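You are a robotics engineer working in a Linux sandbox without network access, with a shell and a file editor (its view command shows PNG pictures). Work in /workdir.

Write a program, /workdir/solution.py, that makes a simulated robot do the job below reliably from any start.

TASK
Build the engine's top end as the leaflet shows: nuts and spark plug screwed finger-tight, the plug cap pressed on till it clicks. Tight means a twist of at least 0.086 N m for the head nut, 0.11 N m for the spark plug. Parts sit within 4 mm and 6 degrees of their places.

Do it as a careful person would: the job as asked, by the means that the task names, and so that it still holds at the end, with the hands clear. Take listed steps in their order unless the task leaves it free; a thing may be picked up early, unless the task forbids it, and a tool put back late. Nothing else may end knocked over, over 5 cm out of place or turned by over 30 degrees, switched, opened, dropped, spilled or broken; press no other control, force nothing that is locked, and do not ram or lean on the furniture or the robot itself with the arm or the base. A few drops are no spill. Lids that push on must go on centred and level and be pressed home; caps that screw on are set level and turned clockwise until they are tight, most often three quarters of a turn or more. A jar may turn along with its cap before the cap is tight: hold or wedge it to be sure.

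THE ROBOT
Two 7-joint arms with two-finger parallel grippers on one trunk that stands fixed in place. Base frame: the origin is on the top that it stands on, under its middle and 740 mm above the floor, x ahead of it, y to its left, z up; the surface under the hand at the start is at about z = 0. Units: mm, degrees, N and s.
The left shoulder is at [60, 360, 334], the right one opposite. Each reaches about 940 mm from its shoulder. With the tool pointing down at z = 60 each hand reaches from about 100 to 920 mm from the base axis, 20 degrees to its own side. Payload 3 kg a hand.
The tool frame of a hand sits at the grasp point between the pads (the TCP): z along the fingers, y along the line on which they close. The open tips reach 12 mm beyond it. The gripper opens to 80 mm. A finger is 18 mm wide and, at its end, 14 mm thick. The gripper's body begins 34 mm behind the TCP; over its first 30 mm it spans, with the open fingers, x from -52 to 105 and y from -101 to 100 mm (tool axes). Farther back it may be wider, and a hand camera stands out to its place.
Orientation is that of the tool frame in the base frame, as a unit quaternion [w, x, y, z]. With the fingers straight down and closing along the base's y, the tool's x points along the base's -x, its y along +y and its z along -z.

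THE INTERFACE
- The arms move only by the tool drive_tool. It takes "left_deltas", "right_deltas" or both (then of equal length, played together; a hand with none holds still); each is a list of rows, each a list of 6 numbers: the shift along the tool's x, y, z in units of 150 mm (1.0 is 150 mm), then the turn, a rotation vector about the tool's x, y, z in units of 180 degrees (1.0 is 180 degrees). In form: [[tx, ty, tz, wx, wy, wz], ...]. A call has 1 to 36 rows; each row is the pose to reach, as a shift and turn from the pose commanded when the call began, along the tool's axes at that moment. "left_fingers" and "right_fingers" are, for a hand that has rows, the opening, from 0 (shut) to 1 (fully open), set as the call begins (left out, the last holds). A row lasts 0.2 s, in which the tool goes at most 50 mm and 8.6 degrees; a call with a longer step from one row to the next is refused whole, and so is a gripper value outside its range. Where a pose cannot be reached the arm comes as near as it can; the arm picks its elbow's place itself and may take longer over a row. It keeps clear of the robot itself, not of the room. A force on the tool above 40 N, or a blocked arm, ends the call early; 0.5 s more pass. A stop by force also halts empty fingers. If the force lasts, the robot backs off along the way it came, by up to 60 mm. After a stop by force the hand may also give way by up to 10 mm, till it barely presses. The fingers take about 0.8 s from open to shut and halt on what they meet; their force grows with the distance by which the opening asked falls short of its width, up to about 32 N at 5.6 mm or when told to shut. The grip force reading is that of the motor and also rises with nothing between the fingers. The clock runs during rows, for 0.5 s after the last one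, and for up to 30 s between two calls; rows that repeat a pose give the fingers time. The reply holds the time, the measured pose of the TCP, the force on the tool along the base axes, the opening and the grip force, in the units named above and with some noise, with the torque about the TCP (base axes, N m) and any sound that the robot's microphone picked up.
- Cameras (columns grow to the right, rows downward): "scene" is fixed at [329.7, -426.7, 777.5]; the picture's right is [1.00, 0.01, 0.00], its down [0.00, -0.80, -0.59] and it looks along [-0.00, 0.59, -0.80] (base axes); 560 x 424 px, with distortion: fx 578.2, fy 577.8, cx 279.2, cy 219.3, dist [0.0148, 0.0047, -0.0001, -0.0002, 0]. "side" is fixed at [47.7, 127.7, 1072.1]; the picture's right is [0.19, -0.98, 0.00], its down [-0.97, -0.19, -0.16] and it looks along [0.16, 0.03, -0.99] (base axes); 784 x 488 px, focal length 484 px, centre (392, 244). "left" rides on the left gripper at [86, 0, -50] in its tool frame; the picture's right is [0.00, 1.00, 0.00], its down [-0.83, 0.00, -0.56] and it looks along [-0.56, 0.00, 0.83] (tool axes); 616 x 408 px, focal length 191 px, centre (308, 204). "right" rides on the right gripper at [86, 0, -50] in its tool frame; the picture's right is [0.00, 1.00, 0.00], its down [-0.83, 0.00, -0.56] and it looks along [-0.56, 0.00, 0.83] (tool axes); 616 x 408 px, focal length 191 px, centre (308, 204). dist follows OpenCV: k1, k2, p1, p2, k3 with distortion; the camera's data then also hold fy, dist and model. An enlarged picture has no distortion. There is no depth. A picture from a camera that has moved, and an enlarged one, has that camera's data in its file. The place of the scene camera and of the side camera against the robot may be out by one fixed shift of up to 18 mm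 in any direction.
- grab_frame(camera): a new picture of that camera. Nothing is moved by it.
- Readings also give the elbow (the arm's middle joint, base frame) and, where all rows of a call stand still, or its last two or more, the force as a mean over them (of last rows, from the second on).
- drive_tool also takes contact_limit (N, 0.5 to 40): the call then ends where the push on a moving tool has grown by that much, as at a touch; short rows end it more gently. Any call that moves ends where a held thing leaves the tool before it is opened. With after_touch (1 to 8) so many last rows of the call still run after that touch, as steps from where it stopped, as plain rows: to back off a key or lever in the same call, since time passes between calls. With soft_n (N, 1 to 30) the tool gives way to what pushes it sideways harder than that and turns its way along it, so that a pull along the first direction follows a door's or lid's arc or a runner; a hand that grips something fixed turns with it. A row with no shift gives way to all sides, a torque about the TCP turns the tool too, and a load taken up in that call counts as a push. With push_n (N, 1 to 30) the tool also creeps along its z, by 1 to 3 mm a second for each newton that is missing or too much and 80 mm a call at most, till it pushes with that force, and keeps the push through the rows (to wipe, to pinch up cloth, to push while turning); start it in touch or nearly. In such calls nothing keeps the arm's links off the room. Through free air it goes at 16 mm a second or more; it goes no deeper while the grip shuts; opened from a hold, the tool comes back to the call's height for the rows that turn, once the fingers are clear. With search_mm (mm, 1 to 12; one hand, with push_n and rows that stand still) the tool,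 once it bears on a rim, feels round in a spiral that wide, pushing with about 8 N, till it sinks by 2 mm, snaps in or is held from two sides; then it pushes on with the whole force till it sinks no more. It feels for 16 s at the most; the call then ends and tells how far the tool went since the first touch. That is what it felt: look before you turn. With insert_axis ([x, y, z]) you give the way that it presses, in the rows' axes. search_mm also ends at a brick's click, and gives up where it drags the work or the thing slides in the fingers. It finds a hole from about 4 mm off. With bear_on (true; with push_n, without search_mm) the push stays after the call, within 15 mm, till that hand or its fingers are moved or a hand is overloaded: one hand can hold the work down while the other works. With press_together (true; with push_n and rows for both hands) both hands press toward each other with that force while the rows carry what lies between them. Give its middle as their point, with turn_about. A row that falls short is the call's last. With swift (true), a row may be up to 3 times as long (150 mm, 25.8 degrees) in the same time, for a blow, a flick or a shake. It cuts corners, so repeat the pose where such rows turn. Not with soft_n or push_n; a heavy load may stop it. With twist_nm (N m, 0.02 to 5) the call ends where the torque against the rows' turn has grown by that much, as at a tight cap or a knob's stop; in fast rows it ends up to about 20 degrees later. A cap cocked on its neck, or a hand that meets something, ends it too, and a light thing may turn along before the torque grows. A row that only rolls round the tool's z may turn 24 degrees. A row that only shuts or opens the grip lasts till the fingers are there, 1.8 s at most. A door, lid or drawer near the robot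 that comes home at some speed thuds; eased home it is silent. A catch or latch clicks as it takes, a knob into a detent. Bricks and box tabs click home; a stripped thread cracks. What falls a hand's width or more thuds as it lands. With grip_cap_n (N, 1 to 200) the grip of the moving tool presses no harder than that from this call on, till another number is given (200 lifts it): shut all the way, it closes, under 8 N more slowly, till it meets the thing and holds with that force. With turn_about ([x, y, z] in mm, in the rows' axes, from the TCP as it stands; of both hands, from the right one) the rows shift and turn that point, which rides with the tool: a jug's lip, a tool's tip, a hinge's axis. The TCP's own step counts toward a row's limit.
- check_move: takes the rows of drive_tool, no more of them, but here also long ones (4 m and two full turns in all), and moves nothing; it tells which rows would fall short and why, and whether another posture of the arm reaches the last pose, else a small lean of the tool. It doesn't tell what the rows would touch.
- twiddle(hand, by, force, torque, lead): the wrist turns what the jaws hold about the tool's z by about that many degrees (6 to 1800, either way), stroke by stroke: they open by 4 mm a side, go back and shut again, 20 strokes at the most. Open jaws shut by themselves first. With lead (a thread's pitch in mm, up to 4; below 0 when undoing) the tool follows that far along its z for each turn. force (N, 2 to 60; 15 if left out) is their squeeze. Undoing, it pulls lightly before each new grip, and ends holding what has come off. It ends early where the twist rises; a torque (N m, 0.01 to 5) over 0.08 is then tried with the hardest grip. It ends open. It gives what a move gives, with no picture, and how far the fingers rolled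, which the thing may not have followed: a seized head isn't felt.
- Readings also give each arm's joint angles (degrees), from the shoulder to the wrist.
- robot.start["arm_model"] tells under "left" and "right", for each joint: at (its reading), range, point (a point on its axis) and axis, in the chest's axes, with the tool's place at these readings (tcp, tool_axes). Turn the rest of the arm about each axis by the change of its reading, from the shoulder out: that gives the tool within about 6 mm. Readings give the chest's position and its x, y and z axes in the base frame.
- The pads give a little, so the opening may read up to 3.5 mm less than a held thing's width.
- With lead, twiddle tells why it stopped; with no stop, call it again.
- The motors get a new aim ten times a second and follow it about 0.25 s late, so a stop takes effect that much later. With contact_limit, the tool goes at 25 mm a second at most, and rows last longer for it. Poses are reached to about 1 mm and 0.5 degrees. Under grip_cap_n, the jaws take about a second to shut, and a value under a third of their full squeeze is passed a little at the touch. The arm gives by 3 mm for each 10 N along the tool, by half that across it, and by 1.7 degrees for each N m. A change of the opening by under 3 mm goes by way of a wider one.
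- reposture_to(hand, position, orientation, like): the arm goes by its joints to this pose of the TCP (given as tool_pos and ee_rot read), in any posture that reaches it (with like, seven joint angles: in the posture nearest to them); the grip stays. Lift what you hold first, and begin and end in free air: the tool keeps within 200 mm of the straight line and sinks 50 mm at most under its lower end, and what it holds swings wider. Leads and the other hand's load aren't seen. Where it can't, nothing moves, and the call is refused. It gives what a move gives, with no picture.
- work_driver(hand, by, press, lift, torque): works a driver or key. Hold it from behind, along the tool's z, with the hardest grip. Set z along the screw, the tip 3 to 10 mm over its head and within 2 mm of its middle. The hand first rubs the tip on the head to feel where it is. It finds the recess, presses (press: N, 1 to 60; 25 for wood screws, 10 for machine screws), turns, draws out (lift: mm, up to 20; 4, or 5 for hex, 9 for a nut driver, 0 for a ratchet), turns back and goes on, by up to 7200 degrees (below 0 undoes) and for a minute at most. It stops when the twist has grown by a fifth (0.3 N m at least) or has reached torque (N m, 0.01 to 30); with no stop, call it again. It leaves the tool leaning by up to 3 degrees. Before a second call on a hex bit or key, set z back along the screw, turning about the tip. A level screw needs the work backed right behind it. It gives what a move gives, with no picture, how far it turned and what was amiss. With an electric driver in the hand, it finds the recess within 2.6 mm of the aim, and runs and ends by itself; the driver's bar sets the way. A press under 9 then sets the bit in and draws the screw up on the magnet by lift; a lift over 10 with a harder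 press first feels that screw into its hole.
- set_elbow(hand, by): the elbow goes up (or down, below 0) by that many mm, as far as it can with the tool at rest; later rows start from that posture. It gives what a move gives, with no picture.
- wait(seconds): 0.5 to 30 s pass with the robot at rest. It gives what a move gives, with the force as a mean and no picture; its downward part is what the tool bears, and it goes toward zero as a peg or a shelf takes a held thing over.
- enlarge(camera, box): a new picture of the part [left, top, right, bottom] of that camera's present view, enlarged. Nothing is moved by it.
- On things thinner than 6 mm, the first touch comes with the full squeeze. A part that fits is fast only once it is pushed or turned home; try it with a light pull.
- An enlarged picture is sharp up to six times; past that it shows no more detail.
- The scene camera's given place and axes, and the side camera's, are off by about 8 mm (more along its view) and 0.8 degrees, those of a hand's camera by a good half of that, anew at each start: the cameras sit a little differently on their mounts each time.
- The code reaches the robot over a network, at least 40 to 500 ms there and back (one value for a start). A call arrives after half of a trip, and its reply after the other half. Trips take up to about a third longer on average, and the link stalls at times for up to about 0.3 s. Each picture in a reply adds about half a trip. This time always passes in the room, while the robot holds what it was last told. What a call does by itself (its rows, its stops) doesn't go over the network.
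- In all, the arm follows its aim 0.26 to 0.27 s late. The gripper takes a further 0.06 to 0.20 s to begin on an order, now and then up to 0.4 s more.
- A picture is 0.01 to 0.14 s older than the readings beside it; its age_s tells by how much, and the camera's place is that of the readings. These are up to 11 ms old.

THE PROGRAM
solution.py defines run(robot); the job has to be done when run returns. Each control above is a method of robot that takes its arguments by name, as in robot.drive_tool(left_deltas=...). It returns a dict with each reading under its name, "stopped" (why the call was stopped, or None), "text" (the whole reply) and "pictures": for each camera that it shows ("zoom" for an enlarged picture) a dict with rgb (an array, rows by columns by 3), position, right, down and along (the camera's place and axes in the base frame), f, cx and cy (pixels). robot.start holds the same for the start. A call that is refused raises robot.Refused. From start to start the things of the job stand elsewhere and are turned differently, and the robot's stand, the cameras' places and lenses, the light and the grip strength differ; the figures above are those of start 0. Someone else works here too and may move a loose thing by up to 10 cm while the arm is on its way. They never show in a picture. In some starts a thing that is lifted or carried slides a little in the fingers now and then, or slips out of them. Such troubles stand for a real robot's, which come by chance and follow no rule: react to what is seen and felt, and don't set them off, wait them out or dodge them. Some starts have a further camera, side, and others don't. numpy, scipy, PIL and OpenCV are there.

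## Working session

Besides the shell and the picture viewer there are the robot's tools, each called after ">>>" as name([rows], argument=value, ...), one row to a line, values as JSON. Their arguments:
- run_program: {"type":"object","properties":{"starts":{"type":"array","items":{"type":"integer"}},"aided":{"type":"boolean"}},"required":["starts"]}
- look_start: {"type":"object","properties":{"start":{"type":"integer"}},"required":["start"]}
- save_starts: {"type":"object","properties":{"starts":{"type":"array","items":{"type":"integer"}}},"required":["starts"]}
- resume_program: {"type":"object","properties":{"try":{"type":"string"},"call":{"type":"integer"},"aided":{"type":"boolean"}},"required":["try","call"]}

Start 0 reads:
time_s: 0.0
left_tool_pos: [403.1, 432.8, 419.2]
left_ee_rot: [0.0, 0.0, 1.0, 0.0]
left_wrist_force: [-0.1, 0.3, 0.3]
left_ft_torque: [-0.02, -0.02, 0.01]
left_grip_width: 80.1
left_gripper_force: 0.1
left_joint angles: [-7.5, -38.2, -3.6, 141.3, -2.3, 76.9, -9.8]
left_elbow: [-71.3, 349.1, 634.4]
right_tool_pos: [517.1, -7.8, 363.3]
right_ee_rot: [0.0, 0.0, 1.0, 0.0]
right_wrist_force: [-0.5, -0.1, 0.1]
right_ft_torque: [0.0, 0.02, 0.0]
right_grip_width: 80.1
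right_gripper_force: 0.1
right_joint angles: [33.2, 3.8, 4.5, 109.2, -0.3, 67.1, 37.8]
right_elbow: [139.3, -299.3, 640.9]
chest position: [0.0, -0.1, 333.9]
chest axes: [[1.0, 0.0, 0.0], [0.0, 1.0, 0.0], [0.0, 0.0, 1.0]]
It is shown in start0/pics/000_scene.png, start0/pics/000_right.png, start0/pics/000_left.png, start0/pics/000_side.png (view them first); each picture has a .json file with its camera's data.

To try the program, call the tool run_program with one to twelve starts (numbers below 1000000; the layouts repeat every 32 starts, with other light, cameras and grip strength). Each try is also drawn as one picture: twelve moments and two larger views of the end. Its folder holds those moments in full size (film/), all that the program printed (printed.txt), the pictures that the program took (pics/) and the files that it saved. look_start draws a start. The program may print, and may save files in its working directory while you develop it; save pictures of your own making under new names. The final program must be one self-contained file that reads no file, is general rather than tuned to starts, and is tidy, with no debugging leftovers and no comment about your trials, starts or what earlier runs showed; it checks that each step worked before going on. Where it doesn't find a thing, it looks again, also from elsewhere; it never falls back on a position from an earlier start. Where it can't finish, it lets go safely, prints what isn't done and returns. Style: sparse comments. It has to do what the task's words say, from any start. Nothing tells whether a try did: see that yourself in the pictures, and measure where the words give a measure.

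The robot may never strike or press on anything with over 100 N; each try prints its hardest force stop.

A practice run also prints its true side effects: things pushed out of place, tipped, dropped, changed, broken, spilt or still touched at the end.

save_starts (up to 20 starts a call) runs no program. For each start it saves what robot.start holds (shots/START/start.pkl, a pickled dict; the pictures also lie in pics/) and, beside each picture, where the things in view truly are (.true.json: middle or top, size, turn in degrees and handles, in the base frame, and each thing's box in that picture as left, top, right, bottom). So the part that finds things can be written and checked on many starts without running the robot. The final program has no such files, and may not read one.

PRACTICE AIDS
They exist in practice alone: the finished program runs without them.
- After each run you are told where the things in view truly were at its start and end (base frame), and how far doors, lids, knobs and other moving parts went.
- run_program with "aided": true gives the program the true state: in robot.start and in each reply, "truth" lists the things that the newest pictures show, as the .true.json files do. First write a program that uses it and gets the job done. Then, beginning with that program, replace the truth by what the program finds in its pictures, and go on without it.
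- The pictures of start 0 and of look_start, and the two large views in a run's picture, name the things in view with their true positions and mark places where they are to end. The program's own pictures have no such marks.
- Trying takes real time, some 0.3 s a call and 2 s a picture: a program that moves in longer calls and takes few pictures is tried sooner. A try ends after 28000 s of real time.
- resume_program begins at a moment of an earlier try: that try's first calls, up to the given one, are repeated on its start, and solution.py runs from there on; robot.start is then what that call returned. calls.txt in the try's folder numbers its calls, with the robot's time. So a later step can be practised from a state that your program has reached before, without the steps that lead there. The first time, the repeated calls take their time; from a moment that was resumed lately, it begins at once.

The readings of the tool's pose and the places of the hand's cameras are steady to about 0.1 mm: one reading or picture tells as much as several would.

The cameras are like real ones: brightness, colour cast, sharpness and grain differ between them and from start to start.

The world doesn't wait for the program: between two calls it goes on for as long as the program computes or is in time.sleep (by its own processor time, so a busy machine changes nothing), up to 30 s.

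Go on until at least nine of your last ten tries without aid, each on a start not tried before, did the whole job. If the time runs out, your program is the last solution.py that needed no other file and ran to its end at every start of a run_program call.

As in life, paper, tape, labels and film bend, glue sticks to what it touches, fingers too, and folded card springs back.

```bash
cd /workdir; ls -laR . | head -50; cat start0/pics/*.json; nproc; free -g; python3 -c "import cv2, scipy, numpy; print(cv2.__version__, scipy.__version__, numpy.__version__)"
```

```text
.:
total 16
drwxr-xr-x  4 agent agent 4096 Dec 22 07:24 .
drwxr-xr-x 22 root  root  4096 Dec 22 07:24 ..
drwxr-xr-x  2 agent agent 4096 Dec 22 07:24 pics
drwxr-xr-x  3 agent agent 4096 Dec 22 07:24 start0

./pics:
total 8
drwxr-xr-x 2 agent agent 4096 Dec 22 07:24 .
drwxr-xr-x 4 agent agent 4096 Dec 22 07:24 ..

./start0:
total 12
drwxr-xr-x 3 agent agent 4096 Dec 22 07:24 .
drwxr-xr-x 4 agent agent 4096 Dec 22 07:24 ..
drwxr-xr-x 2 agent agent 4096 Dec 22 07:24 pics

./start0/pics:
total 1544
drwxr-xr-x 2 agent agent   4096 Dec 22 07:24 .
drwxr-xr-x 3 agent agent   4096 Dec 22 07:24 ..
-rw-r--r-- 1 agent agent    189 Jan  1  1970 000_left.json
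-rw-r--r-- 1 agent agent 347794 Jan  1  1970 000_left.png
-rw-r--r-- 1 agent agent    189 Jan  1  1970 000_right.json
-rw-r--r-- 1 agent agent 319094 Jan  1  1970 000_right.png
-rw-r--r-- 1 agent agent    271 Jan  1  1970 000_scene.json
-rw-r--r-- 1 agent agent 347220 Jan  1  1970 000_scene.png
-rw-r--r-- 1 agent agent    194 Jan  1  1970 000_side.json
-rw-r--r-- 1 agent agent 538472 Jan  1  1970 000_side.png
{"position": [316.4, 432.4, 469.5], "right": [0.0008, 1.0, 0.0006], "down": [0.827, -0.001, 0.5622], "along": [0.5622, 0.0001, -0.827], "f": 190.7, "cx": 308.0, "cy": 204.0, "age_s": 0.015}{"position": [430.9, -7.4, 414.3], "right": [0.0002, 1.0, 0.0004], "down": [0.827, -0.0005, 0.5622], "along": [0.5622, 0.0002, -0.827], "f": 190.7, "cx": 308.0, "cy": 204.0, "age_s": 0.036}{"position": [329.7, -426.7, 777.5], "right": [1.0, 0.0055, 0.0], "down": [0.0044, -0.8039, -0.5948], "along": [-0.0033, 0.5948, -0.8039], "f": 578.2, "cx": 279.2, "cy": 219.3, "fy": 577.8, "dist": [0.0148, 0.0047, -0.0001, -0.0002, 0], "model": "radial", "age_s": 0.035}{"position": [47.7, 127.7, 1072.1], "right": [0.191, -0.9816, 0.0], "down": [-0.9688, -0.1885, -0.1612], "along": [0.1582, 0.0308, -0.9869], "f": 483.7, "cx": 392.0, "cy": 244.0, "age_s": 0.015}2
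               total        used        free      shared  buff/cache   available
Mem:               3           0           3           0           0           3
Swap:              0           0           0
4.12.0 1.16.1 2.3.5
```

View /workdir/start0/pics/000_scene.png

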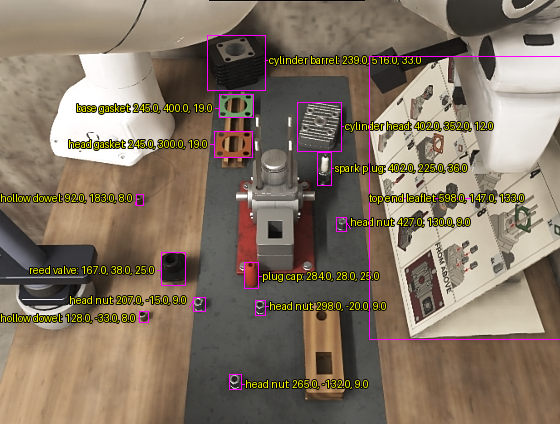

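View /workdir/start0/pics/000_right.png

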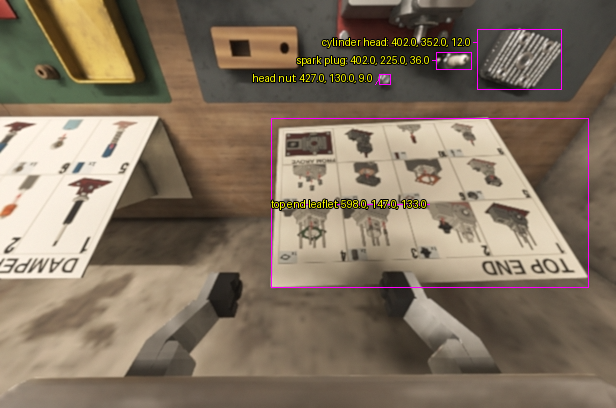

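View /workdir/start0/pics/000_left.png

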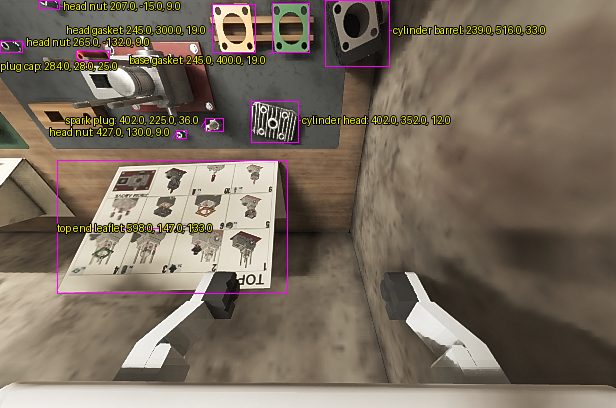

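View /workdir/start0/pics/000_side.png

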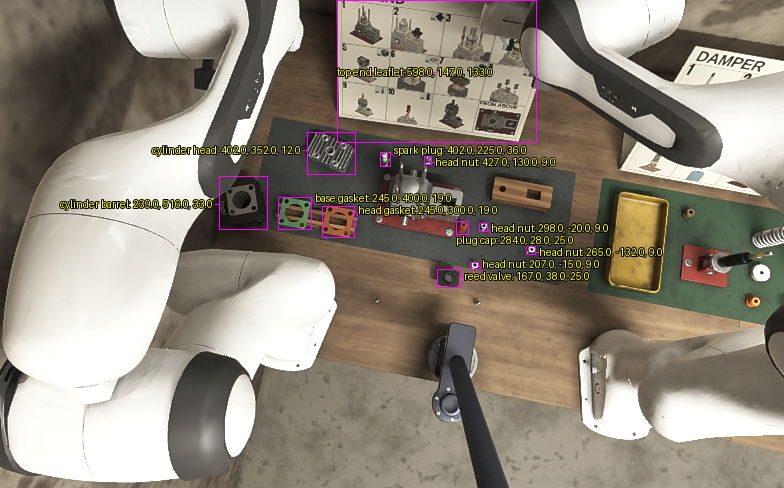

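>>> save_starts(starts=[0,1,2,3,4,5,6,7,8,9,10,11,12,13,14,15])

```text
shots/0: start.pkl, pics/000_scene.true.json, pics/000_right.true.json, pics/000_left.true.json, pics/000_side.true.json
shots/1: start.pkl, pics/000_scene.true.json, pics/000_right.true.json, pics/000_left.true.json, pics/000_side.true.json
shots/2: start.pkl, pics/000_scene.true.json, pics/000_right.true.json, pics/000_left.true.json, pics/000_side.true.json
shots/3: start.pkl, pics/000_scene.true.json, pics/000_right.true.json, pics/000_left.true.json, pics/000_side.true.json
shots/4: start.pkl, pics/000_scene.true.json, pics/000_right.true.json, pics/000_left.true.json, pics/000_side.true.json
shots/5: start.pkl, pics/000_scene.true.json, pics/000_right.true.json, pics/000_left.true.json, pics/000_side.true.json
shots/6: start.pkl, pics/000_scene.true.json, pics/000_right.true.json, pics/000_left.true.json, pics/000_side.true.json
shots/7: start.pkl, pics/000_scene.true.json, pics/000_right.true.json, pics/000_left.true.json, pics/000_side.true.json
shots/8: start.pkl, pics/000_scene.true.json, pics/000_right.true.json, pics/000_left.true.json, pics/000_side.true.json
shots/9: start.pkl, pics/000_scene.true.json, pics/000_right.true.json, pics/000_left.true.json, pics/000_side.true.json
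shots/10: start.pkl, pics/000_scene.true.json, pics/000_right.true.json, pics/000_left.true.json, pics/000_side.true.json
shots/11: start.pkl, pics/000_scene.true.json, pics/000_right.true.json, pics/000_left.true.json, pics/000_side.true.json
shots/12: start.pkl, pics/000_scene.true.json, pics/000_right.true.json, pics/000_left.true.json, pics/000_side.true.json
shots/13: start.pkl, pics/000_scene.true.json, pics/000_right.true.json, pics/000_left.true.json, pics/000_side.true.json
shots/14: start.pkl, pics/000_scene.true.json, pics/000_right.true.json, pics/000_left.true.json, pics/000_side.true.json
shots/15: start.pkl, pics/000_scene.true.json, pics/000_right.true.json, pics/000_left.true.json, pics/000_side.true.json
```

```bash
cd /workdir; ls -R shots | head -40; cat shots/0/pics/*scene.true.json; python3 -c "
import pickle
d=pickle.load(open('shots/0/start.pkl','rb'))
for k,v in d.items():
    if k!='pictures': print(k,v)
    else:
        for c,p in v.items(): print(c,{a:(b if a!='rgb' else b.shape) for a,b in p.items()})
"
```

```text
shots:
0
1
10
11
12
13
14
15
2
3
4
5
6
7
8
9

shots/0:
pics
start.pkl

shots/0/pics:
000_left.json
000_left.png
000_left.true.json
000_right.json
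000_right.png
000_right.true.json
000_scene.json
000_scene.png
000_scene.true.json
000_side.json
000_side.png
000_side.true.json

shots/1:
pics
start.pkl

{"time_s": 0.0, "things": [{"name": "hollow dowel", "centre": [92.0, 183.0, 8.0], "size": [10.0, 10.0, 16.0], "yaw": 31.0, "tilt": 0, "foot_top_z": [0.0, 16.0], "box": [136, 194, 143, 205]}, {"name": "hollow dowel", "centre": [128.0, -33.0, 8.0], "size": [10.0, 10.0, 16.0], "yaw": 69.0, "tilt": 0, "foot_top_z": [0.0, 16.0], "box": [139, 311, 148, 322]}, {"name": "base gasket", "centre": [245.0, 400.0, 19.0], "size": [63.0, 63.0, 2.0], "yaw": -90.0, "tilt": 0, "foot_top_z": [18.0, 20.0], "box": [219, 94, 253, 117]}, {"name": "head gasket", "centre": [245.0, 300.0, 19.0], "size": [63.0, 63.0, 2.0], "yaw": -90.0, "tilt": 0, "foot_top_z": [18.0, 20.0], "box": [214, 131, 252, 157]}, {"name": "cylinder barrel", "centre": [239.0, 516.0, 33.0], "size": [98.0, 90.0, 66.0], "yaw": -159.0, "tilt": 0, "foot_top_z": [0.0, 66.0], "box": [207, 35, 265, 90]}, {"name": "cylinder head", "centre": [402.0, 352.0, 12.0], "size": [98.0, 66.0, 24.0], "yaw": 76.0, "tilt": 0, "foot_top_z": [0.0, 24.0], "box": [297, 102, 341, 151]}, {"name": "reed valve", "centre": [167.0, 38.0, 25.0], "size": [46.0, 36.0, 50.0], "yaw": 95.0, "tilt": 0, "foot_top_z": [0.0, 50.0], "box": [161, 252, 185, 285]}, {"name": "head nut", "centre": [427.0, 130.0, 9.0], "size": [15.0, 13.0, 18.0], "yaw": 156.0, "tilt": 0, "foot_top_z": [0.0, 18.0], "box": [336, 217, 346, 231]}, {"name": "head nut", "centre": [298.0, -20.0, 9.0], "size": [15.0, 13.0, 18.0], "yaw": -155.0, "tilt": 0, "foot_top_z": [0.0, 18.0], "box": [255, 300, 265, 315]}, {"name": "head nut", "centre": [207.0, -15.0, 9.0], "size": [15.0, 13.0, 18.0], "yaw": -167.0, "tilt": 0, "foot_top_z": [0.0, 18.0], "box":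 [193, 297, 205, 311]}, {"name": "head nut", "centre": [265.0, -132.0, 9.0], "size": [15.0, 13.0, 18.0], "yaw": -38.0, "tilt": 0, "foot_top_z": [0.0, 18.0], "box": [229, 374, 241, 389]}, {"name": "spark plug", "centre": [402.0, 225.0, 36.0], "size": [24.0, 21.0, 72.0], "yaw": -83.0, "tilt": 0, "foot_top_z": [0.0, 73.0], "box": [317, 152, 331, 185]}, {"name": "plug cap", "centre": [284.0, 28.0, 25.0], "size": [20.0, 20.0, 49.0], "yaw": 165.0, "tilt": 0, "foot_top_z": [0.0, 49.0], "box": [244, 262, 258, 288]}, {"name": "top end leaflet", "centre": [598.0, 147.0, 133.0], "size": [420.0, 193.0, 265.0], "yaw": -88.0, "tilt": 0, "foot_top_z": [0.0, 265.0], "box": [369, 56, 573, 339]}]}stopped None
text time_s: 0.0
left_tool_pos: [403.1, 432.8, 419.2]
left_ee_rot: [0.0, 0.0, 1.0, 0.0]
left_wrist_force: [-0.1, 0.3, 0.3]
left_ft_torque: [-0.02, -0.02, 0.01]
left_grip_width: 80.1
left_gripper_force: 0.1
left_joint angles: [-7.5, -38.2, -3.6, 141.3, -2.3, 76.9, -9.8]
left_elbow: [-71.3, 349.1, 634.4]
right_tool_pos: [517.1, -7.8, 363.3]
right_ee_rot: [0.0, 0.0, 1.0, 0.0]
right_wrist_force: [-0.5, -0.1, 0.1]
right_ft_torque: [0.0, 0.02, 0.0]
right_grip_width: 80.1
right_gripper_force: 0.1
right_joint angles: [33.2, 3.8, 4.5, 109.2, -0.3, 67.1, 37.8]
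right_elbow: [139.3, -299.3, 640.9]
chest position: [0.0, -0.1, 333.9]
chest axes: [[1.0, 0.0, 0.0], [0.0, 1.0, 0.0], [0.0, 0.0, 1.0]]
time_s 0.0
left_tool_pos [403.1, 432.8, 419.2]
left_ee_rot [0.0, 0.0, 1.0, 0.0]
left_wrist_force [-0.1, 0.3, 0.3]
left_ft_torque [-0.02, -0.02, 0.01]
left_grip_width 80.1
left_gripper_force 0.1
left_joint angles [-7.5, -38.2, -3.6, 141.3, -2.3, 76.9, -9.8]
left_elbow [-71.3, 349.1, 634.4]
right_tool_pos [517.1, -7.8, 363.3]
right_ee_rot [0.0, 0.0, 1.0, 0.0]
right_wrist_force [-0.5, -0.1, 0.1]
right_ft_torque [0.0, 0.02, 0.0]
right_grip_width 80.1
right_gripper_force 0.1
right_joint angles [33.2, 3.8, 4.5, 109.2, -0.3, 67.1, 37.8]
right_elbow [139.3, -299.3, 640.9]
chest position [0.0, -0.1, 333.9]
chest axes [[1.0, 0.0, 0.0], [0.0, 1.0, 0.0], [0.0, 0.0, 1.0]]
scene {'position': array([ 329.7, -426.7,  777.5]), 'right': array([1.    , 0.0055, 0.    ]), 'down': array([ 0.0044, -0.8039, -0.5948]), 'along': array([-0.0033,  0.5948, -0.8039]), 'f': 578.2, 'cx': 279.2, 'cy': 219.3, 'fy': 577.8, 'dist': array([ 0.0148,  0.0047, -0.0001, -0.0002,  0.    ]), 'model': 'radial', 'age_s': 0.035, 'rgb': (424, 560, 3)}
right {'position': array([430.9,  -7.4, 414.3]), 'right': array([2.e-04, 1.e+00, 4.e-04]), 'down': array([ 8.270e-01, -5.000e-04,  5.622e-01]), 'along': array([ 5.622e-01,  2.000e-04, -8.270e-01]), 'f': 190.7, 'cx': 308.0, 'cy': 204.0, 'age_s': 0.036, 'rgb': (408, 616, 3)}
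left {'position': array([316.4, 432.4, 469.5]), 'right': array([8.e-04, 1.e+00, 6.e-04]), 'down': array([ 0.827 , -0.001 ,  0.5622]), 'along': array([ 5.622e-01,  1.000e-04, -8.270e-01]), 'f': 190.7, 'cx': 308.0, 'cy': 204.0, 'age_s': 0.015, 'rgb': (408, 616, 3)}
side {'position': array([  47.7,  127.7, 1072.1]), 'right': array([ 0.191 , -0.9816,  0.    ]), 'down': array([-0.9688, -0.1885, -0.1612]), 'along': array([ 0.1582,  0.0308, -0.9869]), 'f': 483.7, 'cx': 392.0, 'cy': 244.0, 'age_s': 0.015, 'rgb': (488, 784, 3)}
arm_model {'left': {'at': [-7.46, -38.19, -3.58, 141.26, -2.27, 76.89, -9.76], 'range': [[-164.0, 164.0], [-99.0, 99.0], [-164.0, 164.0], [6.0, 174.0], [-164.0, 164.0], [-33.0, 179.0], [-209.0, 119.0]], 'point': [[60.0, 360.0, 0.0], [60.0, 360.0, 0.0], [-133.7, 334.6, 248.4], [-70.2, 348.1, 299.3], [316.2, 418.0, 292.5], [316.2, 418.0, 292.5], [402.9, 432.9, 185.5]], 'axis': [[0.0, 0.0, -1.0], [-0.1299, 0.9915, 0.0], [0.613, 0.0803, -0.786], [-0.1783, 0.9832, -0.0386], [-0.9598, -0.1652, 0.2269], [-0.1696, 0.9855, 0.0], [0.0, 0.0, 1.0]], 'slides': [False, False, False, False, False, False, False], 'tcp': [403.0, 432.9, 85.5], 'tool_axes': [[-1.0, 0.0, 0.0], [0.0, 1.0, 0.0], [0.0, 0.0, -1.0]]}, 'right': {'at': [33.19, 3.77, 4.54, 109.17, -0.32, 67.08, 37.84], 'range': [[-164.0, 164.0], [-99.0, 99.0], [-164.0, 164.0], [6.0, 174.0], [-164.0, 164.0], [-33.0, 179.0], [-209.0, 119.0]], 'point': [[60.0, -360.0, 0.0], [60.0, -360.0, 0.0], [77.4, -348.6, 315.4], [142.5, -298.2, 309.9], [447.4, -61.9, 236.4], [447.4, -61.9, 236.4], [516.9, -7.9, 129.3]], 'axis': [[0.0, 0.0, 1.0], [-0.5475, 0.8368, 0.0], [0.055, 0.036, 0.9978], [-0.6118, 0.791, 0.0052], [0.7273, 0.5651, -0.3895], [-0.6135, 0.7897, 0.0], [-0.0001, 0.0, -1.0]], 'slides': [False, False, False, False, False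, False, False], 'tcp': [516.9, -7.9, 29.3], 'tool_axes': [[-1.0, -0.0001, 0.0001], [-0.0001, 1.0, 0.0], [-0.0001, 0.0, -1.0]]}}
```

>>> save_starts(starts=[16,17,18,19,20,21,22,23,24,25,26,27,28,29,30,31])

```text
shots/16: start.pkl, pics/000_scene.true.json, pics/000_right.true.json, pics/000_left.true.json, pics/000_side.true.json
shots/17: start.pkl, pics/000_scene.true.json, pics/000_right.true.json, pics/000_left.true.json, pics/000_side.true.json
shots/18: start.pkl, pics/000_scene.true.json, pics/000_right.true.json, pics/000_left.true.json, pics/000_side.true.json
shots/19: start.pkl, pics/000_scene.true.json, pics/000_right.true.json, pics/000_left.true.json, pics/000_side.true.json
shots/20: start.pkl, pics/000_scene.true.json, pics/000_right.true.json, pics/000_left.true.json, pics/000_side.true.json
shots/21: start.pkl, pics/000_scene.true.json, pics/000_right.true.json, pics/000_left.true.json, pics/000_side.true.json
shots/22: start.pkl, pics/000_scene.true.json, pics/000_right.true.json, pics/000_left.true.json, pics/000_side.true.json
shots/23: start.pkl, pics/000_scene.true.json, pics/000_right.true.json, pics/000_left.true.json, pics/000_side.true.json
shots/24: start.pkl, pics/000_scene.true.json, pics/000_right.true.json, pics/000_left.true.json, pics/000_side.true.json
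shots/25: start.pkl, pics/000_scene.true.json, pics/000_right.true.json, pics/000_left.true.json, pics/000_side.true.json
shots/26: start.pkl, pics/000_scene.true.json, pics/000_right.true.json, pics/000_left.true.json, pics/000_side.true.json
shots/27: start.pkl, pics/000_scene.true.json, pics/000_right.true.json, pics/000_left.true.json, pics/000_side.true.json
shots/28: start.pkl, pics/000_scene.true.json, pics/000_right.true.json, pics/000_left.true.json, pics/000_side.true.json
shots/29: start.pkl, pics/000_scene.true.json, pics/000_right.true.json, pics/000_left.true.json, pics/000_side.true.json
shots/30: start.pkl, pics/000_scene.true.json, pics/000_right.true.json, pics/000_left.true.json, pics/000_side.true.json
shots/31: start.pkl, pics/000_scene.true.json, pics/000_right.true.json, pics/000_left.true.json, pics/000_side.true.json
```

```bash
cd /workdir; mkdir -p v; cat > mont.py <<'E'
import pickle,cv2,numpy as np,sys
def mont(ims,cols):
    h=max(i.shape[0] for i in ims);w=max(i.shape[1] for i in ims)
    rows=(len(ims)+cols-1)//cols
    o=np.zeros((rows*h,cols*w,3),np.uint8)
    for k,i in enumerate(ims):
        o[k//cols*h:k//cols*h+i.shape[0],k%cols*w:k%cols*w+i.shape[1]]=i
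    return o
if __name__=='__main__':
  for a in range(0,32,12):
    ims=[]
    for s in range(a,min(a+12,32)):
        d=pickle.load(open(f'shots/{s}/start.pkl','rb'))
        im=d['pictures']['scene']['rgb'][...,::-1].copy()
        cv2.putText(im,str(s),(5,25),0,1,(0,255,255),2)
        ims.append(im)
        print(s,list(d['pictures']),d['pictures']['scene']['position'],d['pictures']['scene']['along'],d['pictures']['scene']['f'],im.shape,d['pictures']['left']['f'],d['left_tool_pos'],d['right_tool_pos'],d['chest position'])
    cv2.imwrite(f'v/scene{a}.png',mont(ims,4))
E
python3 mont.py
```

```text
0 ['scene', 'right', 'left', 'side'] [ 329.7 -426.7  777.5] [-0.0033  0.5948 -0.8039] 578.2 (424, 560, 3) 190.7 [403.1, 432.8, 419.2] [517.1, -7.8, 363.3] [0.0, -0.1, 333.9]
1 ['scene', 'right', 'left', 'side'] [ 360.9 -553.5  776.4] [-0.138   0.6434 -0.753 ] 475.9 (424, 560, 3) 190.7 [471.3, 347.0, 430.6] [479.1, -76.7, 370.6] [0.0, -0.0, 333.8]
2 ['scene', 'right', 'left', 'side'] [ 323.2 -625.1  740.9] [ 0.0336  0.7228 -0.6902] 521.5 (424, 560, 3) 190.7 [468.8, 264.7, 373.7] [623.5, -119.0, 367.7] [-0.0, -0.1, 334.2]
3 ['scene', 'right', 'left', 'side'] [-91.5   6.1 862.3] [ 0.3841  0.0342 -0.9227] 249.9 (424, 560, 3) 190.7 [503.1, 393.5, 432.5] [483.5, -43.3, 404.3] [-0.0, 0.1, 334.1]
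4 ['scene', 'right', 'left', 'side'] [-113.9 -296.5  964.3] [ 0.3544  0.461  -0.8136] 372.8 (424, 560, 3) 190.7 [542.3, 373.1, 437.4] [665.4, -134.6, 402.2] [-0.2, 0.1, 334.0]
5 ['scene', 'right', 'left', 'side'] [ 470.3 -635.4  677.7] [-0.1228  0.807  -0.5776] 504.0 (424, 560, 3) 190.7 [551.1, 357.9, 354.0] [619.9, -176.6, 433.0] [0.1, -0.1, 334.0]
6 ['scene', 'right', 'left', 'side'] [ 586.4 -579.5  762.2] [-0.3463  0.6786 -0.6478] 538.5 (424, 560, 3) 190.7 [571.0, 336.6, 389.5] [612.7, -225.2, 419.7] [-0.0, 0.1, 334.1]
7 ['scene', 'right', 'left', 'side'] [ 453.  -612.6  627.4] [-0.2447  0.8064 -0.5383] 499.0 (424, 560, 3) 190.7 [486.5, 326.5, 395.3] [570.9, -123.5, 362.3] [0.1, 0.1, 334.1]
8 ['scene', 'right', 'left', 'side'] [ 188.2 -610.4  701.3] [ 0.2837  0.7218 -0.6313] 427.4 (424, 560, 3) 190.7 [588.0, 354.0, 379.4] [623.8, -162.3, 394.5] [0.1, -0.0, 334.0]
9 ['scene', 'right', 'left', 'side'] [ 572.9 -551.9  848.5] [-0.3055  0.5039 -0.8079] 578.2 (424, 560, 3) 190.7 [578.3, 200.6, 377.5] [643.8, -258.8, 375.8] [-0.0, 0.0, 333.8]
10 ['scene', 'right', 'left', 'side'] [-186.2 -328.5  855.3] [ 0.4696  0.4774 -0.7427] 440.6 (424, 560, 3) 190.7 [444.0, 284.2, 418.2] [618.8, -135.9, 376.0] [-0.3, 0.0, 334.0]
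11 ['scene', 'right', 'left', 'side'] [ -36.1 -371.7  662.4] [ 0.3621  0.7525 -0.5501] 526.9 (424, 560, 3) 190.7 [398.1, 557.2, 382.3] [554.8, 0.5, 390.3] [0.0, -0.1, 334.1]
12 ['scene', 'right', 'left', 'side'] [ 163.8 -654.2  678.2] [ 0.3531  0.7258 -0.5904] 578.2 (424, 560, 3) 190.7 [455.9, 325.2, 373.9] [678.8, -149.0, 435.0] [0.0, 0.2, 334.1]
13 ['scene', 'right', 'left', 'side'] [ 308.5 -643.2  464.2] [-0.0143  0.9253 -0.3791] 449.4 (424, 560, 3) 190.7 [430.1, 377.0, 345.2] [545.5, -16.1, 362.9] [0.1, -0.2, 334.1]
14 ['scene', 'right', 'left', 'side'] [-291.  -357.9  780.1] [ 0.5989  0.5534 -0.5788] 546.2 (424, 560, 3) 190.7 [417.1, 433.8, 440.2] [485.2, -8.5, 385.6] [-0.1, 0.1, 334.1]
15 ['scene', 'right', 'left', 'side'] [-121.6 -288.2  881.6] [ 0.478   0.4693 -0.7425] 500.7 (424, 560, 3) 190.7 [547.2, 332.1, 379.1] [554.1, -102.2, 360.9] [0.1, 0.0, 334.1]
16 ['scene', 'right', 'left', 'side'] [ 307.  -447.1  457.2] [-0.0887  0.9353 -0.3426] 493.1 (424, 560, 3) 190.7 [440.9, 528.3, 407.7] [482.2, 53.7, 389.1] [0.1, 0.0, 333.9]
17 ['scene', 'right', 'left', 'side'] [ 544.3 -559.3  799.1] [-0.31    0.6146 -0.7253] 541.6 (424, 560, 3) 190.7 [476.1, 356.9, 349.2] [674.7, -167.6, 399.1] [-0.1, -0.1, 334.0]
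18 ['scene', 'right', 'left', 'side'] [ 550.8 -480.5  678.4] [-0.4256  0.6457 -0.634 ] 491.0 (424, 560, 3) 190.7 [424.6, 346.3, 387.1] [482.4, -51.4, 397.8] [-0.0, -0.0, 334.0]
19 ['scene', 'right', 'left', 'side'] [ 502.  -395.3  701.6] [-0.2274  0.7972 -0.5593] 554.3 (424, 560, 3) 190.7 [435.6, 483.2, 414.4] [575.5, 1.0, 408.2] [0.1, -0.1, 334.0]
20 ['scene', 'right', 'left', 'side'] [ 264.3 -670.9  694. ] [ 0.1161  0.7891 -0.6032] 473.5 (424, 560, 3) 190.7 [513.9, 278.5, 378.4] [557.0, -272.9, 345.4] [-0.2, 0.0, 334.1]
21 ['scene', 'right', 'left', 'side'] [ 440.7 -550.5  759.7] [-0.2098  0.6641 -0.7176] 469.7 (424, 560, 3) 190.7 [540.7, 348.6, 363.0] [480.9, -63.1, 382.7] [-0.0, 0.0, 334.1]
22 ['scene', 'right', 'left', 'side'] [-120.6 -314.8 1060.1] [ 0.3441  0.4048 -0.8472] 451.4 (424, 560, 3) 190.7 [592.9, 269.5, 377.8] [644.9, -269.0, 435.0] [0.1, 0.2, 334.0]
23 ['scene', 'right', 'left', 'side'] [ 472.7 -710.7  482.4] [-0.2895  0.8957 -0.3374] 550.6 (424, 560, 3) 190.7 [513.3, 291.0, 432.4] [564.9, -199.4, 344.4] [0.1, 0.0, 334.1]
24 ['scene', 'right', 'left', 'side'] [-143.6 -269.9  820.4] [ 0.4648  0.4405 -0.7681] 476.6 (424, 560, 3) 190.7 [429.8, 317.4, 344.0] [526.9, -92.3, 339.3] [-0.1, 0.0, 334.2]
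25 ['scene', 'right', 'left', 'side'] [   4.7   20.2 1049.1] [ 0.2615  0.0254 -0.9649] 572.9 (424, 560, 3) 190.7 [584.4, 157.4, 412.2] [517.3, -255.1, 403.7] [0.2, -0.0, 333.8]
26 ['scene', 'right', 'left', 'side'] [ 378.2 -407.9  883.8] [-0.0509  0.5157 -0.8553] 481.1 (424, 560, 3) 190.7 [386.3, 455.4, 412.6] [483.7, -37.3, 415.2] [-0.2, 0.1, 334.0]
27 ['scene', 'right', 'left', 'side'] [  32.4  116.4 1070.3] [ 0.2165 -0.0013 -0.9763] 578.2 (424, 560, 3) 190.7 [510.1, 357.8, 375.0] [646.6, -113.7, 382.9] [0.0, -0.1, 334.0]
28 ['scene', 'right', 'left', 'side'] [ 173.2 -687.3  685.3] [ 0.1109  0.8181 -0.5643] 399.9 (424, 560, 3) 190.7 [562.0, 300.6, 378.2] [603.6, -181.1, 418.3] [0.1, 0.0, 334.1]
29 ['scene', 'right', 'left', 'side'] [ 345.9 -209.2  943.2] [-0.0993  0.6373 -0.7642] 578.2 (424, 560, 3) 190.7 [68.3, 779.6, 342.8] [636.6, 23.0, 337.6] [-0.1, 0.0, 334.1]
30 ['scene', 'right', 'left', 'side'] [ 348.9 -584.4  538.1] [-0.051   0.8827 -0.4671] 460.0 (424, 560, 3) 190.7 [413.7, 446.0, 440.2] [594.6, 57.9, 342.3] [0.0, -0.1, 334.0]
31 ['scene', 'right', 'left', 'side'] [ 369.5 -314.9  809.3] [-0.1972  0.5502 -0.8114] 578.2 (424, 560, 3) 190.7 [394.5, 444.6, 386.6] [481.4, 59.9, 417.9] [-0.0, 0.1, 334.0]
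```

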